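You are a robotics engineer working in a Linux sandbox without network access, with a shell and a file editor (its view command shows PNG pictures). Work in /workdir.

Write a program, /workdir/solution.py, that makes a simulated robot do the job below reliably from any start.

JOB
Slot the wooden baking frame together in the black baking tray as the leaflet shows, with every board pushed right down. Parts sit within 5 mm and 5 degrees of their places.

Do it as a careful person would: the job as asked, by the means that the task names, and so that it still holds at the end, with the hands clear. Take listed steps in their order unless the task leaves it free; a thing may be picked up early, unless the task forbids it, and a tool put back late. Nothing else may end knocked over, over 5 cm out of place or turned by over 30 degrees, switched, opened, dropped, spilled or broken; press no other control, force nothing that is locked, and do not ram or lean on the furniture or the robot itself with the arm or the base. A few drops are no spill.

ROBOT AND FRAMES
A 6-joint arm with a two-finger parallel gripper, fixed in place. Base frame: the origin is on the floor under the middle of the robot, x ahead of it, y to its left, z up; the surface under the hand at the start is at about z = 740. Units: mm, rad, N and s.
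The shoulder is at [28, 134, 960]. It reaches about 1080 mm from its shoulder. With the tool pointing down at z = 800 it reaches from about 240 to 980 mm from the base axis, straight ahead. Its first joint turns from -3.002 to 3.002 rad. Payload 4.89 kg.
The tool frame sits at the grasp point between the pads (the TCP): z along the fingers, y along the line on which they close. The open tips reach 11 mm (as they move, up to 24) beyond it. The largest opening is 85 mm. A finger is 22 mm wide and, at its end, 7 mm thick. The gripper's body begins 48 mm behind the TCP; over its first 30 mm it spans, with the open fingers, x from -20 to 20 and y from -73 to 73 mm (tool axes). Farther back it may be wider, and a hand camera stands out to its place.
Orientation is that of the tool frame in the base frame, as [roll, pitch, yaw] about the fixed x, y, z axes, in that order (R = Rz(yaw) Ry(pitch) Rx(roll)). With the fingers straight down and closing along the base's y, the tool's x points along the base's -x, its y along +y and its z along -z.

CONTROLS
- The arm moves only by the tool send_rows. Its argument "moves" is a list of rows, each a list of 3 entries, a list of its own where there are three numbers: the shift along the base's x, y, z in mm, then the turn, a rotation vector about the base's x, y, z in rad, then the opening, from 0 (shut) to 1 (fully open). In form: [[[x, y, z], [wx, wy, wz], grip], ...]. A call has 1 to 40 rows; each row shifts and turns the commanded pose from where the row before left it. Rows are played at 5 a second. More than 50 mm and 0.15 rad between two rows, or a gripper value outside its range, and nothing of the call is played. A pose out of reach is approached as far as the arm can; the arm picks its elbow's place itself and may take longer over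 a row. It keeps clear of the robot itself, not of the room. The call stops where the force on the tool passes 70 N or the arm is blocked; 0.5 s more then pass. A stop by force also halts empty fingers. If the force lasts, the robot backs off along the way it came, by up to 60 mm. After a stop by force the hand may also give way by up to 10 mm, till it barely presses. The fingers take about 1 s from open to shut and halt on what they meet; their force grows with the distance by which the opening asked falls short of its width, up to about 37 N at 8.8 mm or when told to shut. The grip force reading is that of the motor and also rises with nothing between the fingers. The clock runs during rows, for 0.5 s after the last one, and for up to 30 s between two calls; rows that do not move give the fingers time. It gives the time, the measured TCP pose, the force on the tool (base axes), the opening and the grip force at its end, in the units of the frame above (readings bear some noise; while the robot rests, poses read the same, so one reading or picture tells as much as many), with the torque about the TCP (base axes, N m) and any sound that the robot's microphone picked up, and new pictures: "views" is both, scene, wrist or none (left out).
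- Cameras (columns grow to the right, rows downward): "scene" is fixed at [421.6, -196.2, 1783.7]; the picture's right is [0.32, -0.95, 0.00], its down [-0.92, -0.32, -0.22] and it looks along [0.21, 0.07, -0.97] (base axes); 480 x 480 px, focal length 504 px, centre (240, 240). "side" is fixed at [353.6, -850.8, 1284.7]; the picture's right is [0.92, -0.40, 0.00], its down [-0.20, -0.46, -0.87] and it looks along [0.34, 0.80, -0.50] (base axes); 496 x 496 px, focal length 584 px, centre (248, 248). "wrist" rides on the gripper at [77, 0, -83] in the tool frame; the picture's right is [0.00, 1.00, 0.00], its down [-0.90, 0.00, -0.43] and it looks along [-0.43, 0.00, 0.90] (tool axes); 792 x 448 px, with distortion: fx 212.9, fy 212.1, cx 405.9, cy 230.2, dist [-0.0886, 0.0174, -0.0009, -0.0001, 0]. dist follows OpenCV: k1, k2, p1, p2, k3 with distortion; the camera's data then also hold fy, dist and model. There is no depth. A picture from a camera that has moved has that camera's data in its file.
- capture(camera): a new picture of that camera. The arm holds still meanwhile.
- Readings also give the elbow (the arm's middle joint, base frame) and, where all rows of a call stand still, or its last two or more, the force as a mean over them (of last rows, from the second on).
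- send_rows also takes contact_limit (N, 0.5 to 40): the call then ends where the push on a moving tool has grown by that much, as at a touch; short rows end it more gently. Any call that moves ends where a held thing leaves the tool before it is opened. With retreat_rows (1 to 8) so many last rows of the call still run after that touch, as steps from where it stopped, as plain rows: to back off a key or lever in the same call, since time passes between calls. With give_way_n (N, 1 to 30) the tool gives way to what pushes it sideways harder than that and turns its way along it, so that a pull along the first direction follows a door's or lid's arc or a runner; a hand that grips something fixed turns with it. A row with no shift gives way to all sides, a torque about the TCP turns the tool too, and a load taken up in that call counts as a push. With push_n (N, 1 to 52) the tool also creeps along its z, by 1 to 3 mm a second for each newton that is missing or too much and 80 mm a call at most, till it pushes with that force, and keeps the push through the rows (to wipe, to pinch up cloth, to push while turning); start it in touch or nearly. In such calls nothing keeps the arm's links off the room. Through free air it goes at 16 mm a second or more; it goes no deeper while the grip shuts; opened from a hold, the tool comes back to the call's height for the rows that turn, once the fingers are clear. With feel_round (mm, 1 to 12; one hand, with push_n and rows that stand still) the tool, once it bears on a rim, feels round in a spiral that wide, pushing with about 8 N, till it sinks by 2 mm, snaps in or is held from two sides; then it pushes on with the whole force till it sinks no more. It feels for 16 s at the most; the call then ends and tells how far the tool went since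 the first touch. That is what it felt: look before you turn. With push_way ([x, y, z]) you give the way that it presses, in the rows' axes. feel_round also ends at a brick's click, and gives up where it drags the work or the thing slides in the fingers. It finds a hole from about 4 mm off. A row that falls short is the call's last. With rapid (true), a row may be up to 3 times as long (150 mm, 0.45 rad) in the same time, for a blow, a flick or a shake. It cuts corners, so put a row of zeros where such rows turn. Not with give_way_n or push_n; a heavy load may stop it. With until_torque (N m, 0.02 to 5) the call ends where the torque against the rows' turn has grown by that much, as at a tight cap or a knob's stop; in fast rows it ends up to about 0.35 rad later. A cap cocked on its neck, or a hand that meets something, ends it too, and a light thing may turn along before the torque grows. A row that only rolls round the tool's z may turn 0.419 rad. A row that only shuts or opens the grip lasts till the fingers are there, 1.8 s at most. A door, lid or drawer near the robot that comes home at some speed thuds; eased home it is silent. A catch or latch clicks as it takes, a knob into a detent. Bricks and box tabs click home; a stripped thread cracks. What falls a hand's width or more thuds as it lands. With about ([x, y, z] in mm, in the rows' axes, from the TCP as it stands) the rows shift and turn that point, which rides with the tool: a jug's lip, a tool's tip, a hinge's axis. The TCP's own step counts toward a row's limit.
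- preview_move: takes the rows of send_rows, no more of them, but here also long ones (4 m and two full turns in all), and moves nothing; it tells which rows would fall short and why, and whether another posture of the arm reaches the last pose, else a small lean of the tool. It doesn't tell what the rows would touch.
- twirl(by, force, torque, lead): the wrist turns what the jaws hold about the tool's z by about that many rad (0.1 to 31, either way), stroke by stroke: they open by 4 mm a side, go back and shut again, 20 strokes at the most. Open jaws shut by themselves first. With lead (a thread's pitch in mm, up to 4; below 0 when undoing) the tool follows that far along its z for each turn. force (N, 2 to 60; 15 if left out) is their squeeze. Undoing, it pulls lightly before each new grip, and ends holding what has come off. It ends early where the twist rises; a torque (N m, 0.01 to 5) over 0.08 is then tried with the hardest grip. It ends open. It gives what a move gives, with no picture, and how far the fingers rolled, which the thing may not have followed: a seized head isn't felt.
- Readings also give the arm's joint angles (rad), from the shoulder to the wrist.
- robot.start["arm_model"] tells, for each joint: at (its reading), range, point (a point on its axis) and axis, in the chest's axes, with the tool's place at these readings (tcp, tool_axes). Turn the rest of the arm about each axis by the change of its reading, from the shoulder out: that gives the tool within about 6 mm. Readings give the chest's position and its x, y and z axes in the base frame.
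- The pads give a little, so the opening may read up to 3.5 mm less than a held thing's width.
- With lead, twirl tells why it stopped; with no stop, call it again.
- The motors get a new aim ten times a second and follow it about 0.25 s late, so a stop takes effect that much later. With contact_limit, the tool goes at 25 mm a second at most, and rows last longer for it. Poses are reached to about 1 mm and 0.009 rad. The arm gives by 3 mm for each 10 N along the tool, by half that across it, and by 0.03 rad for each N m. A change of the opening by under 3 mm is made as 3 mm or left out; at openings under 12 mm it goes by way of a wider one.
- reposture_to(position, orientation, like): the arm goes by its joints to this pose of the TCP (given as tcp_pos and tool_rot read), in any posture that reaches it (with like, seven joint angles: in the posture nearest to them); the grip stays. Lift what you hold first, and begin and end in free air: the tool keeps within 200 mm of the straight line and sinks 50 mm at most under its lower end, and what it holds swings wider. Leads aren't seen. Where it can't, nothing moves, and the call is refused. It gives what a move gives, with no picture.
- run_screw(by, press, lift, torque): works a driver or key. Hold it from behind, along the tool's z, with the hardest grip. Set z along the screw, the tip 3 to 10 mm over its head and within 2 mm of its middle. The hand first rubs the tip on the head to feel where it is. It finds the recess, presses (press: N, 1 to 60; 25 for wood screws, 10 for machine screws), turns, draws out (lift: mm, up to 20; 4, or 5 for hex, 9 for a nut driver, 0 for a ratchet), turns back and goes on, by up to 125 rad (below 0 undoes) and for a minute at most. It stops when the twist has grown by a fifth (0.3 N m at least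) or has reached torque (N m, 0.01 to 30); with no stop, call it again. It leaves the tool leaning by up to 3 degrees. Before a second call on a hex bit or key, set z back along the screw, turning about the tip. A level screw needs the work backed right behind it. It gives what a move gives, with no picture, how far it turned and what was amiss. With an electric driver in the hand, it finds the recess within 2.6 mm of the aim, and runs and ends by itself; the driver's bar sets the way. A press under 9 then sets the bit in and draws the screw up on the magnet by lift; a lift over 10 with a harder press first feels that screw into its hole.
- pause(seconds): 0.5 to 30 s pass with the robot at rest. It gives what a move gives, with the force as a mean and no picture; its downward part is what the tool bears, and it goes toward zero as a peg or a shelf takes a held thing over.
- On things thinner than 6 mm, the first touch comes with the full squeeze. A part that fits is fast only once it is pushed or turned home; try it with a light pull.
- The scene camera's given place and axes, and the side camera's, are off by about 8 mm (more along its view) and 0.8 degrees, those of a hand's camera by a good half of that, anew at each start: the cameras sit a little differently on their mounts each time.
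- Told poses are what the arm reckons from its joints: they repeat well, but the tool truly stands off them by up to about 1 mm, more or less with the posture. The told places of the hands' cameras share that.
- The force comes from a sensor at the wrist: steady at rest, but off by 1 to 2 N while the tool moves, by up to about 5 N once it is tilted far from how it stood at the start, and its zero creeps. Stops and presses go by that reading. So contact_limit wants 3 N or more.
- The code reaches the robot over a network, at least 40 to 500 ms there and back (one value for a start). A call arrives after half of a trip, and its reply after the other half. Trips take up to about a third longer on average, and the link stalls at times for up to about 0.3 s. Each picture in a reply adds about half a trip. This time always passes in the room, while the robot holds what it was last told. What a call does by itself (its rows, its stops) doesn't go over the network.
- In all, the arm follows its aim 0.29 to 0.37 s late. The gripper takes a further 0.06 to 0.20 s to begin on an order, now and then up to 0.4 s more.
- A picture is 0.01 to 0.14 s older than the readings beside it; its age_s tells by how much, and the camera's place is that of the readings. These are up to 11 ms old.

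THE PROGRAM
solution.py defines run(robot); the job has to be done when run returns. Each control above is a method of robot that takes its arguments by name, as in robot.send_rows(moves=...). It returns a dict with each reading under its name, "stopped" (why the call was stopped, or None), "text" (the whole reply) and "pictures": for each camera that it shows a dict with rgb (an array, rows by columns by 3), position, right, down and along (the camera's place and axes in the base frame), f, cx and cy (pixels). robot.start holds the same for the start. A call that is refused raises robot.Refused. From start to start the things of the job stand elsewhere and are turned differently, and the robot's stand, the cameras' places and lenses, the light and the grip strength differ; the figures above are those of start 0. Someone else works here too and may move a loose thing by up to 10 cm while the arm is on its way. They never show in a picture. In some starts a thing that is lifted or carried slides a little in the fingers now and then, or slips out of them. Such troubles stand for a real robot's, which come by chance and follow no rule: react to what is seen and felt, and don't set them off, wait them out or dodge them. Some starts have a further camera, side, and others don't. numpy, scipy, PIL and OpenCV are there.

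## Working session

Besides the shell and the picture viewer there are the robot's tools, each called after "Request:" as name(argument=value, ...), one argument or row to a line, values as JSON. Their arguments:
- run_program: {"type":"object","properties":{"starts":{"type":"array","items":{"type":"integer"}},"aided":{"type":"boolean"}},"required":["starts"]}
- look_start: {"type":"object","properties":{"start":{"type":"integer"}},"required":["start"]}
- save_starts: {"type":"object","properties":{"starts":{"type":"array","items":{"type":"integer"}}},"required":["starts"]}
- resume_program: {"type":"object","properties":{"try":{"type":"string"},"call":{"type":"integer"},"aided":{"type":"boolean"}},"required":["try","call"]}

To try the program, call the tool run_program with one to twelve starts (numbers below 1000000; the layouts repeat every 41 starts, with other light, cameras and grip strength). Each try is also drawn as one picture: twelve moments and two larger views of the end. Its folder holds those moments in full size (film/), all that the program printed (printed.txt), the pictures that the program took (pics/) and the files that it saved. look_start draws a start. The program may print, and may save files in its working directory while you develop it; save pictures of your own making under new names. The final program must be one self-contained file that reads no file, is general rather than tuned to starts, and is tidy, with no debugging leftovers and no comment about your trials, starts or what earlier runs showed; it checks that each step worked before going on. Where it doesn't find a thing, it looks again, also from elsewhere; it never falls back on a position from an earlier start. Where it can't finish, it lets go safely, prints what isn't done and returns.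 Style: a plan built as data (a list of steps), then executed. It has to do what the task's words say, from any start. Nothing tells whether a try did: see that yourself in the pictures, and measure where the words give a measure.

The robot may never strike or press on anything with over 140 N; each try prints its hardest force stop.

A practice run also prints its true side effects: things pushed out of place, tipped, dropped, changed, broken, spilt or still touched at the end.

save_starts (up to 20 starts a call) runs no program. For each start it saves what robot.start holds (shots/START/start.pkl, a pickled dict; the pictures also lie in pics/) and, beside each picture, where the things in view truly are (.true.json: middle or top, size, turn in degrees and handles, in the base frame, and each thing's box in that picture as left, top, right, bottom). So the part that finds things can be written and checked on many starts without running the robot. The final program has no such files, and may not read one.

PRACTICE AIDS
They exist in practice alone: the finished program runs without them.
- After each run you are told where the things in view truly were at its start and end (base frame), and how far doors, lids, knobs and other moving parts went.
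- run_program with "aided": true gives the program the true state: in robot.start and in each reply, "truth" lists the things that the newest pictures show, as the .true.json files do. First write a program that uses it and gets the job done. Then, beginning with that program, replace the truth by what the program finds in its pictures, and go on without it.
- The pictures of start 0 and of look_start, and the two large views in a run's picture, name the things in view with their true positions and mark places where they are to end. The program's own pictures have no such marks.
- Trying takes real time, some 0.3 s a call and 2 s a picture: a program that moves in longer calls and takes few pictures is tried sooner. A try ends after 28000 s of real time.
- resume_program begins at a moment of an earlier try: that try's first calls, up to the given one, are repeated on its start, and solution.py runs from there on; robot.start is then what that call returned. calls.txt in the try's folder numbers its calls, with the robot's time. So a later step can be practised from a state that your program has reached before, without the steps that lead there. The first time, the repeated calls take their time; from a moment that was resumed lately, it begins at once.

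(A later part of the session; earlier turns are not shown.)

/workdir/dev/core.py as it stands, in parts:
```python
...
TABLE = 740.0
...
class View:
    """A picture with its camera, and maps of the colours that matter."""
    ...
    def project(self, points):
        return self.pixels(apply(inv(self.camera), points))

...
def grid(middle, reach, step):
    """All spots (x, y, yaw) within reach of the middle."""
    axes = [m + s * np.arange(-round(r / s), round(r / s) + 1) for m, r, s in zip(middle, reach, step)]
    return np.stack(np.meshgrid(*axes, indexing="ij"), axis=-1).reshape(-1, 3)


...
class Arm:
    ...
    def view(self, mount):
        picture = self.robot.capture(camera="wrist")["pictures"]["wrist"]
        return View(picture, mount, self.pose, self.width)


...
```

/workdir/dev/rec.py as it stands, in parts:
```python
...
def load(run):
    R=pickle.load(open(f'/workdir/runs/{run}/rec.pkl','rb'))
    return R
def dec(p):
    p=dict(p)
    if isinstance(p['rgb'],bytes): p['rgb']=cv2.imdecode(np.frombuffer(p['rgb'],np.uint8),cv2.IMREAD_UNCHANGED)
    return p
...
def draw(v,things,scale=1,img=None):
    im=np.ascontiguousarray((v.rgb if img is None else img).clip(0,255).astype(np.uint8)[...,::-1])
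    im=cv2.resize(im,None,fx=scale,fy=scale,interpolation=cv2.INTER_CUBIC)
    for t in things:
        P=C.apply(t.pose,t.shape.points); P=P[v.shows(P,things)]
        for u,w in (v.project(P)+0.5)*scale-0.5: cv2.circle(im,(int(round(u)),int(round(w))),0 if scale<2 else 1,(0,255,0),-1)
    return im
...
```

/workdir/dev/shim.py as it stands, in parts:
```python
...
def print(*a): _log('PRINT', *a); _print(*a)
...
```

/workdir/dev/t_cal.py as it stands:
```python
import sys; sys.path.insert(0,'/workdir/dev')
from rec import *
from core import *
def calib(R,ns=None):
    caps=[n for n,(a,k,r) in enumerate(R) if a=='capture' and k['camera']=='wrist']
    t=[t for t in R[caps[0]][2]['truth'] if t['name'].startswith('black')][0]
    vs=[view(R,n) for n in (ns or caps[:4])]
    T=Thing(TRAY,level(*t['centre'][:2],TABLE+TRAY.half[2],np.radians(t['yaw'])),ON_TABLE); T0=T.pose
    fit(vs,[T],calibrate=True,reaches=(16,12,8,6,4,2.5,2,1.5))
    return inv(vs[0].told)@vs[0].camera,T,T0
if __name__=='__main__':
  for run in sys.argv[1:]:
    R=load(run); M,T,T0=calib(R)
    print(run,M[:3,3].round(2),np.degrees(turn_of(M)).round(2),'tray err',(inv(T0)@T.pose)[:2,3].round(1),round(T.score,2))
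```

```bash
cd /workdir; grep -v " n2 d" runs/023_start72/log.txt | awk '/slipped/{on=1} on' | grep -v "capture\|sight_again 0.0s$\|== lower\|== take_by\|== fetch\|maybe_fallen" | sed "s/{'contact_limit': \([0-9]*\)}/cl\1/; s/the force on the tool changed.*//; s/dryin([^)]*) *//g; s/ p-\?0\.[0-9]*//g" | cut -c1-150 | head -125
```

```text
PRINT stand the second long board in the tray: the long board has slipped out of the fingers
  #45 t89 n15 d[9.9, 72.8, 61.9]  -> [657.1, 196.4, 960.5] F [0.3, -0.2, -0.4] w 37.7  
     TRUTH long (645 132 769 y-1 t90)
   sight_standing 1.4s
  #47 t98 n3 d[47.8, 9.9, -60.0]  -> [704.7, 206.0, 900.4] F [-0.3, -1.1, -0.3] w 37.7  
  #49 t100 n5 d[-120.0, 3.2, 0.0]  -> [584.7, 209.8, 900.2] F [0.2, -0.5, 0.0] w 37.7  
   sight_fallen 2.1s l(645.8 131.5 769.3 y-0.69 r-89.78)0.93
== stand_up ['long board']
  #51 t106 n15 d[-18.6, -32.0, 250.0]  -> [565.2, 177.0, 1149.6] F [-0.2, -0.9, -0.6] w 37.7  
   patch (589.4 303.5 747.0 y15.00 r90.00) -165.0 1
== lay_flat ['long board', '']
   pinch w58 [645.8 131.4 785.3] [-0.  0. -1.]
  #53 t112 n10 d[79.5, -46.2, -293.7]  -> [645.2, 131.3, 856.5] F [-0.3, -0.3, -0.4] w 72.8  
  #54 t114 n5 d[0.0, 0.0, -30.0] cl10 -> [645.3, 131.2, 826.2] F [-0.3, -0.2, -0.8] w 72.4  
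  #55 t117 n11 d[-0.1, 0.1, -41.0] cl6 -> [645.8, 131.4, 784.9] F [-0.2, -0.5, 0.0] w 72.4  
  #56 t118 n4 d[0.0, 0.0, 0.0]  -> [645.8, 131.4, 785.0] F [-0.2, -0.7, 0.4] w 58.1  
  #57 t120 n4 d[0.0, 0.0, 25.0]  -> [645.1, 130.5, 810.0] F [0.1, -0.4, -2.5] w 58.1  
  #58 t124 n17 d[-56.4, 172.1, -7.3]  -> [588.6, 303.2, 802.5] F [-0.2, -0.4, -2.1] w 58.1  
  #59 t125 n9 d[0.0, 0.0, -31.0] cl6 -> [589.1, 303.0, 787.4] F [-0.1, -0.4, -0.1] w 42.5 STOP in row 5: the held thing left the tool; the commanded p
  #60 t128 n4 d[0.0, 0.0, 0.0]  -> [589.1, 303.0, 787.5] F [0.2, -0.2, -0.3] w 66.3  
  #61 t130 n7 d[-0.1, 0.1, 41.0]  -> [588.6, 302.6, 828.8] F [-0.2, -0.3, -1.3] w 66.3  
PRINT stand the second long board in the tray: the long board has slipped out of the fingers
  #62 t134 n17 d[-19.8, 74.2, 131.6]  -> [570.0, 377.6, 960.1] F [-0.7, -0.9, -0.3] w 38.4  
     TRUTH long (592 287 747 y14 t90)
   sight_standing 1.0s
  #64 t141 n3 d[61.4, -1.9, -60.0]  -> [630.9, 375.4, 900.3] F [-0.3, -0.2, 0.0] w 38.4  
  #66 t143 n5 d[-116.2, -29.8, 0.0]  -> [514.8, 346.6, 899.6] F [0.8, -0.2, -0.3] w 38.4  
   sight_fallen 1.7s l(592.9 287.2 747.4 y14.20 r89.99)0.77
== stand_up ['long board']
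  #68 t149 n17 d[52.0, -168.2, 250.0]  -> [566.7, 178.3, 1150.6] F [-0.2, -0.2, -1.0] w 38.4  
   patch (637.4 399.5 747.0 y15.00 r90.00) -165.0 1
== lay_flat ['long board', '']
   pinch w58 [592.9 287.2 763.3] [-0.  0. -1.]
  #70 t155 n11 d[26.5, 109.7, -315.7]  -> [593.5, 287.5, 834.8] F [-0.1, -0.3, 0.0] w 72.4  
  #71 t157 n5 d[0.0, 0.0, -30.0] cl10 -> [594.2, 287.7, 805.1] F [0.5, -0.6, -0.2] w 72.4  
  #75 t163 n11 d[-0.0, 0.0, -41.0] cl6 -> [592.6, 287.6, 762.4] F [0.2, -0.8, -0.2] w 72.4  
  #76 t165 n4 d[0.0, 0.0, 0.0]  -> [592.6, 287.6, 762.5] F [0.1, -0.8, 0.0] w 58.1  
  #77 t167 n4 d[0.0, 0.0, 25.0]  -> [592.4, 287.3, 787.3] F [0.2, -0.2, -1.9] w 58.1  
  #78 t170 n14 d[44.5, 112.3, 14.6]  -> [637.1, 400.6, 802.4] F [0.6, -0.2, -0.4] w 45.6 STOP in row 14: the held thing left the tool; the commanded p
  #79 t172 n4 d[0.0, 0.0, 0.0]  -> [637.0, 400.4, 802.4] F [-0.6, -0.0, -0.5] w 66.3  
  #80 t174 n7 d[0.1, -0.3, 41.0]  -> [636.6, 400.1, 843.3] F [0.1, -0.5, -1.3] w 66.3  
PRINT stand the second long board in the tray: the long board has slipped out of the fingers
  #81 t178 n17 d[20.0, -74.0, 116.6]  -> [656.9, 325.7, 959.8] F [-0.4, -0.2, -0.9] w 38.4  
     TRUTH long (637 401 747 y15 t90)
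   sight_standing 1.2s
  #83 t186 n3 d[-57.0, -16.0, -60.0]  -> [600.1, 309.3, 899.9] F [0.6, -0.1, -0.9] w 38.4  
  #85 t188 n5 d[115.9, 31.1, 0.0]  -> [715.9, 341.4, 900.0] F [0.2, -1.0, -0.5] w 38.4  
   sight_fallen 1.3s l(637.9 400.8 747.5 y15.16 r-89.49)0.93
== stand_up ['long board']
  #87 t192 n13 d[-149.7, -163.9, 250.0]  -> [566.5, 176.6, 1149.7] F [0.0, -0.6, -0.4] w 38.4  
   patch (589.4 287.5 747.0 y15.00 r90.00) -165.0 1
== lay_flat ['long board', '']
   pinch w58 [638.  400.7 763.4] [-0.    0.01 -1.  ]
  #89 t199 n13 d[71.7, 222.8, -315.6]  -> [637.5, 399.8, 833.5] F [0.1, -0.6, -0.2] w 72.4  
  #90 t201 n5 d[0.0, 0.0, -30.0] cl10 -> [637.8, 400.1, 803.9] F [-0.2, -0.9, -0.2] w 72.4  
  #91 t204 n11 d[-0.2, 0.3, -41.0] cl6 -> [638.0, 399.2, 762.8] F [0.1, -0.4, 0.1] w 72.4  
  #92 t206 n4 d[0.0, 0.0, 0.0]  -> [638.1, 399.4, 763.1] F [-0.2, -0.1, 0.2] w 58.1  
  #93 t207 n4 d[0.0, 0.0, 25.0]  -> [638.0, 399.5, 787.7] F [-0.3, -0.2, -2.4] w 58.1  
  #94 t209 n14 d[-48.6, -113.1, 14.5]  -> [638.0, 399.8, 871.8] F [0.3, -0.7, -0.4] w 22.8 STOP in row 4: the held thing left the tool; the commanded 
  #95 t211 n4 d[0.0, 0.0, 0.0]  -> [637.9, 400.1, 872.0] F [-0.0, -0.1, -0.9] w 66.0  
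  #96 t213 n7 d[-0.0, -0.4, 41.0]  -> [638.3, 399.2, 912.8] F [-0.4, 0.2, -1.8] w 66.0  
PRINT stand the second long board in the tray: the long board has slipped out of the fingers
  #97 t217 n15 d[20.1, -73.8, 47.2]  -> [658.2, 324.8, 959.7] F [-0.3, -0.6, -1.1] w 38.1  
     TRUTH long (638 398 747 y15 t90)
   sight_standing 1.6s
  #99 t227 n3 d[-58.0, -19.2, -60.0]  -> [599.9, 305.5, 900.2] F [0.0, -0.3, -0.6] w 38.1  
  #101 t229 n5 d[116.0, 30.7, 0.0]  -> [716.5, 336.0, 899.9] F [-0.6, -1.2, -0.2] w 38.1  
   sight_fallen 2.4s l(638.5 397.2 747.3 y15.00 r-89.62)0.92
== stand_up ['long board']
  #103 t235 n13 d[-149.7, -159.5, 250.0]  -> [565.9, 176.3, 1149.8] F [-0.9, -0.1, -1.1] w 38.1  
   patch (621.4 287.5 747.0 y0.00 r90.00) 180.0 1
== lay_flat ['long board', '']
   pinch w58 [638.6 397.1 763.2] [-0.    0.01 -1.  ]
  #105 t242 n13 d[72.2, 219.3, -315.8]  -> [638.0, 395.2, 834.2] F [-0.8, -0.4, -0.3] w 72.1  
  #106 t244 n5 d[0.0, 0.0, -30.0] cl10 -> [638.4, 395.6, 804.0] F [0.3, -0.5, -0.6] w 72.1  
  #110 t250 n11 d[-0.1, 0.3, -41.0] cl6 -> [638.6, 397.7, 762.3] F [-0.5, -1.2, -0.7] w 72.1  
  #111 t252 n4 d[0.0, 0.0, 0.0]  -> [638.6, 397.8, 762.6] F [-0.6, -1.1, -0.1] w 58.1  
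  #112 t253 n4 d[0.0, 0.0, 25.0]  -> [638.9, 397.6, 787.6] F [0.1, -0.1, -2.2] w 58.1  
  #113 t257 n15 d[-17.1, -109.6, 14.7]  -> [621.8, 287.6, 802.2] F [-0.1, -0.3, -2.6] w 58.1  
  #114 t259 n9 d[0.0, 0.0, -31.0] cl6 -> [621.8, 288.0, 771.4] F [0.4, -0.4, -1.7] w 58.1  
  #115 t262 n8 d[0.0, 0.0, -9.0] cl4 -> [622.2, 288.2, 762.7] F [0.0, -0.7, -1.7] w 58.1  
  #116 t263 n4 d[0.0, 0.0, 0.0]  -> [622.2, 288.2, 762.7] F [0.2, -0.7, -0.7] w 66.3  
  #117 t266 n7 d[0.0, 0.0, 41.0]  -> [622.0, 287.7, 803.2] F [0.3, -0.6, -1.1] w 66.3  
  #118 t270 n19 d[0.0, 77.0, 96.1]  -> [621.6, 364.9, 898.8] F [-0.8, -0.5, -0.7] w 66.3  
     TRUTH long (621 288 747 y0 t90)
   pinch w20 [472.1 316.3 770.7] [-0.   -0.5  -0.87]
  #120 t277 n29 d[-149.3, -27.7, -63.8]  -> [472.9, 335.6, 835.9] F [-0.4, 0.0, -0.1] w 28.6  
  #121 t279 n5 d[0.0, 0.0, -30.0] cl10 -> [473.0, 335.6, 805.6] F [-0.6, -0.5, -0.6] w 28.6  
  #124 t284 n11 d[-0.0, -20.5, -35.5] cl6 -> [472.2, 317.4, 772.1] F [-1.0, 0.3, -0.4] w 28.6 STOP in row 11: 
  #125 t286 n4 d[0.0, 0.0, 0.0]  -> [472.2, 317.5, 772.1] F [-0.7, 0.2, -0.3] w 20.4  
  #126 t286 n1 d[0.0, 0.0, 5.0]  -> [472.0, 317.2, 777.0] F [0.1, -0.1, -1.7] w 20.4  
  #127 t289 n13 d[-0.1, -53.0, 26.0]  -> [471.6, 280.4, 811.0] F [-0.2, -1.9, -1.4] w 0.0 STOP in row 9: the held thing left the tool; the commanded p
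  #128 t291 n4 d[0.0, 0.0, 0.0]  -> [471.7, 280.0, 810.7] F [-0.2, -1.8, -1.6] w 28.9  
  #129 t293 n7 d[0.0, -22.3, 34.4]  -> [471.9, 257.9, 845.1] F [-0.1, -1.5, -1.5] w 28.9  
PRINT stand the second long board in the tray: the long board has slipped out of the fingers
  #130 t296 n11 d[150.1, -46.0, 114.6]  -> [622.0, 212.1, 959.6] F [-0.3, -0.7, -0.7] w 38.1  
     TRUTH long (621 286 747 y-1 t90)
   sight_standing 1.1s
  #132 t304 n3 d[-60.3, -3.7, -60.0]  -> [561.4, 208.1, 899.8] F [-0.1, -0.4, -1.2] w 38.1  
  #134 t305 n5 d[120.0, -1.3, 0.0]  -> [681.9, 207.1, 899.8] F [-0.6, -0.7, -0.8] w 38.1  
   sight_fallen 2.3s l(622.1 285.3 747.6 y-0.65 r-89.76)0.93
== stand_up ['long board']
  #136 t312 n15 d[-114.9, -29.6, 250.0]  -> [566.2, 177.3, 1149.4] F [-0.4, -0.6, -1.5] w 38.1  
   patch (637.4 399.5 747.0 y15.00 r90.00) -165.0 1
== lay_flat ['long board', '']
   pinch w58 [622.1 285.2 763.5] [-0.  0. -1.]
  #138 t318 n13 d[55.8, 107.5, -315.5]  -> [622.2, 284.5, 833.9] F [-0.4, -0.8, -1.1] w 72.1  
  #139 t320 n5 d[0.0, 0.0, -30.0] cl10 -> [622.1, 284.8, 804.1] F [0.2, -0.3, 0.0] w 72.1  
  #140 t323 n11 d[-0.1, 0.2, -41.0] cl6 -> [622.4, 284.8, 763.0] F [-0.4, -0.2, -0.9] w 72.1  
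  #141 t325 n4 d[0.0, 0.0, 0.0]  -> [622.0, 284.3, 763.2] F [-0.2, -0.0, 0.7] w 58.1  
  #142 t326 n4 d[0.0, 0.0, 25.0]  -> [621.9, 284.4, 787.9] F [-0.4, -0.2, -2.5] w 58.1  
  #143 t330 n15 d[15.3, 114.3, 14.4]  -> [637.3, 399.5, 801.3] F [0.4, -0.6, -2.1] w 58.1  
  #144 t333 n9 d[0.0, 0.0, -31.0] cl6 -> [637.3, 399.2, 771.2] F [0.5, -0.8, -2.7] w 58.1  
  #145 t335 n8 d[0.0, 0.0, -9.0] cl4 -> [637.6, 399.2, 762.7] F [0.5, -0.2, -1.3] w 58.1 STOP in row 8: 
  #146 t337 n4 d[0.0, 0.0, 0.0]  -> [637.7, 399.3, 762.7] F [-0.2, -0.4, -0.6] w 66.3  
  #147 t339 n7 d[-0.0, -0.2, 41.0]  -> [637.1, 399.3, 804.1] F [0.4, -0.7, -1.0] w 66.3  
  #148 t343 n19 d[19.8, -73.9, 96.3]  -> [656.7, 324.9, 899.7] F [0.2, -0.3, -0.5] w 66.3  
     TRUTH long (636 399 747 y15 t90)
   pinch w20 [485.1 387.2 770.7] [ 0.13 -0.48 -0.87]
  #150 t347 n12 d[-177.6, 81.9, -63.8]  -> [479.3, 406.9, 856.9] F [-0.5, 0.1, -0.4] w 28.6 STOP in row 12: the force on the tool passed its limit at 
PRINT stand the second long board in the tray: the arm was stopped on its way (stopped in row 12: the force on the tool passed its limit at 70 N (the 
  #151 t349 n11 d[177.8, -82.4, 103.1]  -> [656.7, 324.1, 959.9] F [-0.6, -0.1, -1.0] w 38.4  ['stops so far: 1, the hardest at 70 N']
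   sight_standing 1.7s
  #153 t357 n3 d[-57.8, -15.8, -60.0]  -> [599.1, 309.2, 899.9] F [0.4, -0.5, -0.9] w 38.4  ['stops so far: 1, the hardest at 70 N']
  #155 t359 n5 d[116.0, 30.8, 0.0]  -> [715.4, 339.7, 899.9] F [-0.5, -0.5, -0.5] w 38.4  ['stops so far: 1, the hardest at 70 N']
```

```bash
cd /workdir; ls runs/023_start72 runs/023_start72/film | head -30; cat > dev/t.py <<'E'
import sys; sys.path.insert(0,'/workdir/dev')
from rec import *
from core import *
R=load('023_start72')
a=draw(view(R,137),[]); b=draw(view(R,152),[])
s=dec(R[0][2]['pictures']['scene'])['rgb'][...,::-1]; s=cv2.resize(s,(896,896))
cv2.imwrite('dev/t.png',np.hstack([np.vstack([a,b]),s]))
print(R[150][2]['text'])
E
python3 dev/t.py
```

```text
runs/023_start72:
calls.txt
film
film.png
log.txt
pics
printed.txt
rec.pkl
solution.py

runs/023_start72/film:
00_0s.png
01_26s.png
02_44s.png
03_70s.png
04_98s.png
05_125s.png
06_149s.png
07_188s.png
08_242s.png
09_312s.png
10_372s.png
11_458s.png
time: 346.6
tcp_pos: [479.3, 406.9, 856.9]
tool_rot: [-3.14, 0.515, 1.834]
ft_force: [-0.5, 0.1, -0.4]
moment: [-0.05, -0.08, 0.02]
width: 28.6
finger_force: 0.0
joint angles: [0.723, 0.552, 0.0, 1.646, 1.95, 2.026, 2.089]
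elbow: [222.0, 153.0, 1321.9]
joints allow a turn about the tool's z of: [0.873, -5.061]
chest position: [-0.1, -0.2, 960.0]
chest axes: [[1.0, 0.0, 0.0], [0.0, 1.0, 0.0], [0.0, 0.0, 1.0]]
stops so far: 1, the hardest at 70 N
stopped in row 12: the force on the tool passed its limit at 70 N (the readings are from after the stop); the commanded pose is now the measured one
```

View /workdir/dev/t.png

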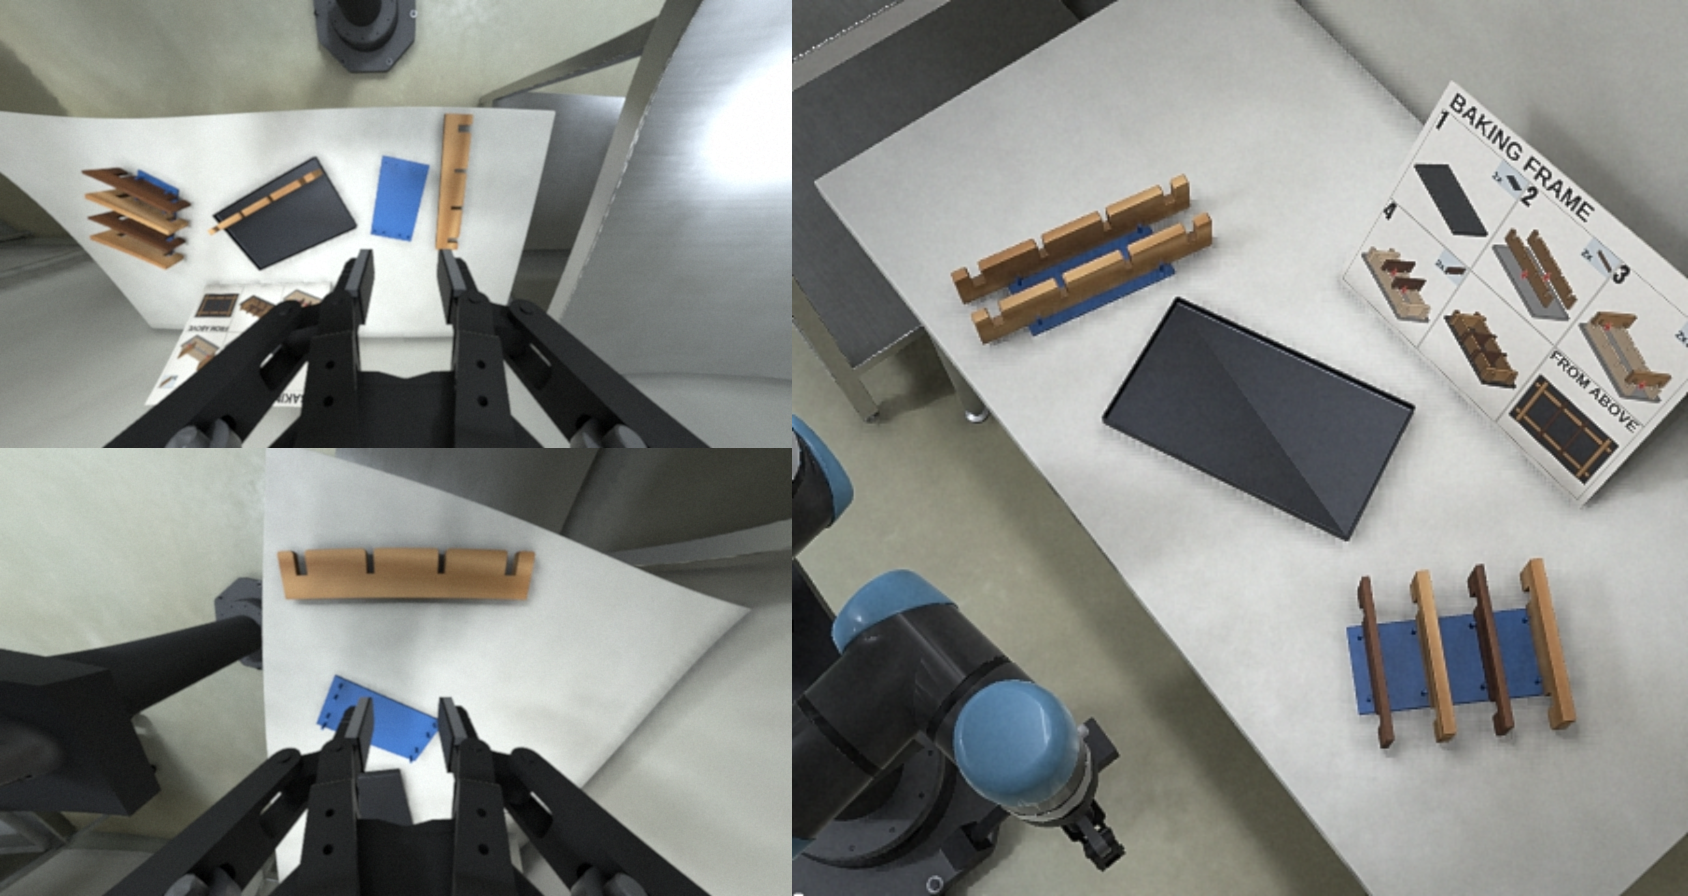

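```bash
cd /workdir; cat > dev/t.py <<'E'
import sys; sys.path.insert(0,'/workdir/dev')
from t_cal import *
R=load('023_start72'); M,T,_=calib(R)
ims=[]
for n in (137,149,154,156):
    v=view(R,n,M); im=draw(v,[])
    for z,c in ((740,(0,255,0)),(850,(0,255,255)),(900,(0,0,255))):
        for y in (500,550,600):
            P=np.array([[x,y,z] for x in range(300,900,10)],float)
            for u,w in v.project(P): cv2.circle(im,(int(u),int(w)),1,c,-1)
    ims.append(im); print(n,v.camera[:3,3].round())
cv2.imwrite('dev/t.png',np.vstack([np.hstack(ims[:2]),np.hstack(ims[2:])]))
E
python3 dev/t.py
```

```text
137 [ 496.  178. 1234.]
149 [640. 393. 985.]
154 [583. 378. 984.]
156 [699. 409. 984.]
```

View /workdir/dev/t.png

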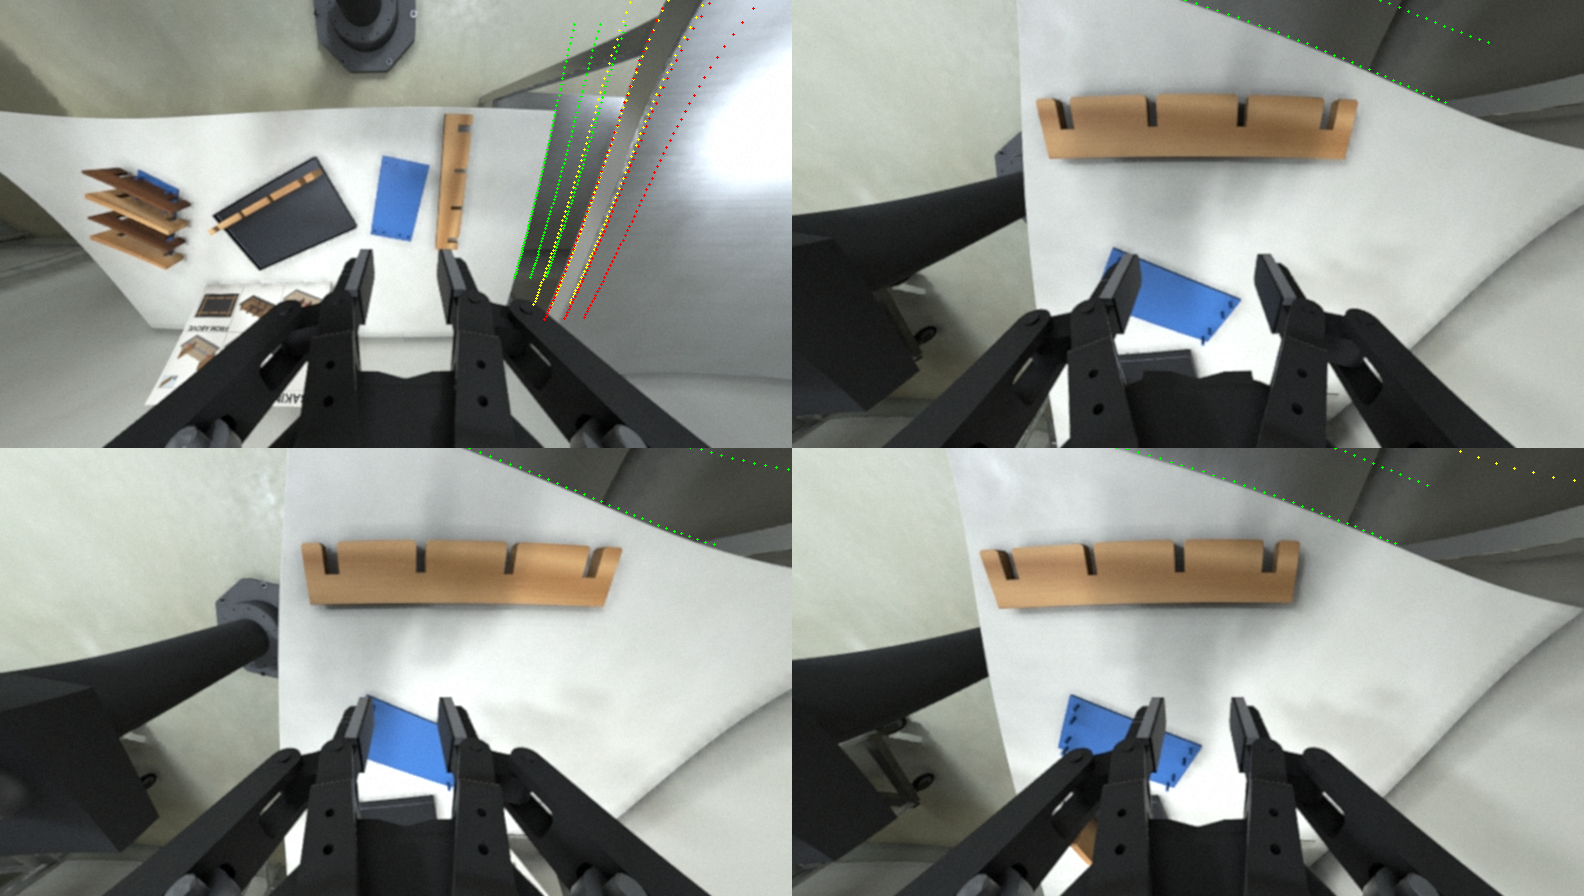

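```bash
cd /workdir; cat dev/t_patch.py; ls shots | wc -l; cat > dev/t.py <<'E'
import sys,glob,json; sys.path.insert(0,'/workdir/dev')
from rec import *
from core import *
ims=[]
for s in range(40):
    try: S=pickle.load(open(f'/workdir/shots/{s}/start.pkl','rb'))
    except Exception: continue
    v=View(S['pictures']['scene'])
    tr=json.load(open(glob.glob(f'/workdir/shots/{s}/pics/*scene*.true.json')[0]))
    tr=tr if isinstance(tr,list) else tr.get('things',tr)
    L=[t for t in tr if t['name'].startswith('long')]
    left=max(t['centre'][1]+abs(np.sin(np.radians(t['yaw'])))*160+7 for t in L) if L else np.nan
    cells=grid((700,400,TABLE),(300,400,0),(4,4,1)); P=v.project(cells).reshape(151,201,2)
    im=cv2.remap(v.rgb,P[...,0].astype(np.float32),P[...,1].astype(np.float32),cv2.INTER_LINEAR).astype(np.uint8)[...,::-1].copy()
    if L:
        for d,c in ((0,(0,255,0)),(220,(0,0,255))): cv2.line(im,(int((left+d)/4),0),(int((left+d)/4),30),c,1)
    cv2.putText(im,str(s),(170,145),0,0.5,(255,0,0),1); ims.append(im)
while len(ims)%8: ims.append(ims[0]*0)
cv2.imwrite('dev/t.png',np.vstack([np.hstack(ims[i:i+8]) for i in range(0,len(ims),8)]))
E
python3 dev/t.py
```

```text
import sys,time; sys.path.insert(0,'/workdir/dev')
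from rec import *
from core import *
from layouts import truth
pic=dec(load('016_start0')[51][2]['pictures']['wrist']); tool0,_=toolat(load('016_start0'),51)
ims=[]
for s in range(40):
    T=truth(s); things=[t for t in T if t['name'][:3] in ('bla','lon','end','thi')]
    def corners(t,z0=None):
        h=np.array(t['size'])/2
        return apply(level(*t['centre'],np.radians(t['yaw'])),np.array([[i,j,k] for i in(-1,1) for j in(-1,1) for k in(-1,1)])*h)
    P=np.vstack([corners(t) for t in things]); near,left=P[:,0].min(),P[:,1].max()
    L=[t for t in things if t['name'][0]=='l']; C_=[t for t in things if t['name'][0] in 'et']
    yl=L[0]['yaw']; stands=[dict(centre=[*np.mean([t['centre'][:2] for t in G],0),751],size=sz,yaw=G[0]['yaw']) for G,sz in((L,[200,108,22]),(C_,[100,236,22]))]
    tray=[t for t in things if t['name'][0]=='b'][0]
    out=[]
    for shape in (LONG,END):
        tool=level(near+77,left-50,1150)@DOWN; p=dict(pic); p['position']=np.array(pic['position'])+tool[:3,3]-tool0[:3,3]; p['dist']=np.zeros(5); p['f']=p['fy']=190.
        v=View(p); im=np.full((448,792,3),(120,125,100),np.uint8)
        def poly(P,c): cv2.fillConvexPoly(im,cv2.convexHull(v.project(P).astype(np.int32)),c)
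        poly(np.array([[near-20,left+200,740],[near+700,left+200,740],[near+700,-800,740],[near-20,-800,740.]]),(210,210,210))
        for t in stands: poly(corners(t),(40,70,140))
        poly(corners(tray),(40,40,45))
        for t in (C_+[min(L,key=lambda t:t['centre'][1])] if shape is LONG else C_): poly(corners(t),(190,140,90))
        poly(corners(dict(tray,centre=[*tray['centre'][:2],773],size=[320,180 if shape is END else 134,58])),(190,140,90))
        for t in T:
            if 'leaflet' in t['name']: poly(corners(dict(t,centre=[*t['centre'][:2],745],size=[420,193,10])),(190,140,90))
        p['rgb']=im; v=View(p); t0=time.time()
        r=bare_patch(v,Thing(shape,pose()),np.array([60.,0]),near,corners(tray)[:,0].max()+30,left)
        out.append('%d,%d'%(r[0][1,3]-left,backed(at_height(upright(r[0]),769)@tooth_pinch(shape,r[1],TIPPING_LEAN).tool,242)[1,3]-left) if r else 'NONE')
        if r:
            flat,end=r; im=draw(v,[Thing(shape,flat)]); tl=at_height(upright(flat),769)@tooth_pinch(shape,end,TIPPING_LEAN).tool
            a,b=v.project(np.array([[*tl[:2,3],740],[*backed(tl,242)[:2,3],740]])).astype(int); cv2.line(im,tuple(map(int,a)),tuple(map(int,b)),(0,0,255),3)
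        if s in (0,4,9,16,20,25,33,36): ims.append(cv2.resize(im[:330,150:650],None,fx=.7,fy=.7,interpolation=cv2.INTER_AREA))
    print(s,*out,end=' | ')
print(time.time()-t0)
cv2.imwrite('/workdir/dev/t.png',np.vstack([np.hstack(ims[i:i+4]) for i in range(0,16,4)]))
46
```

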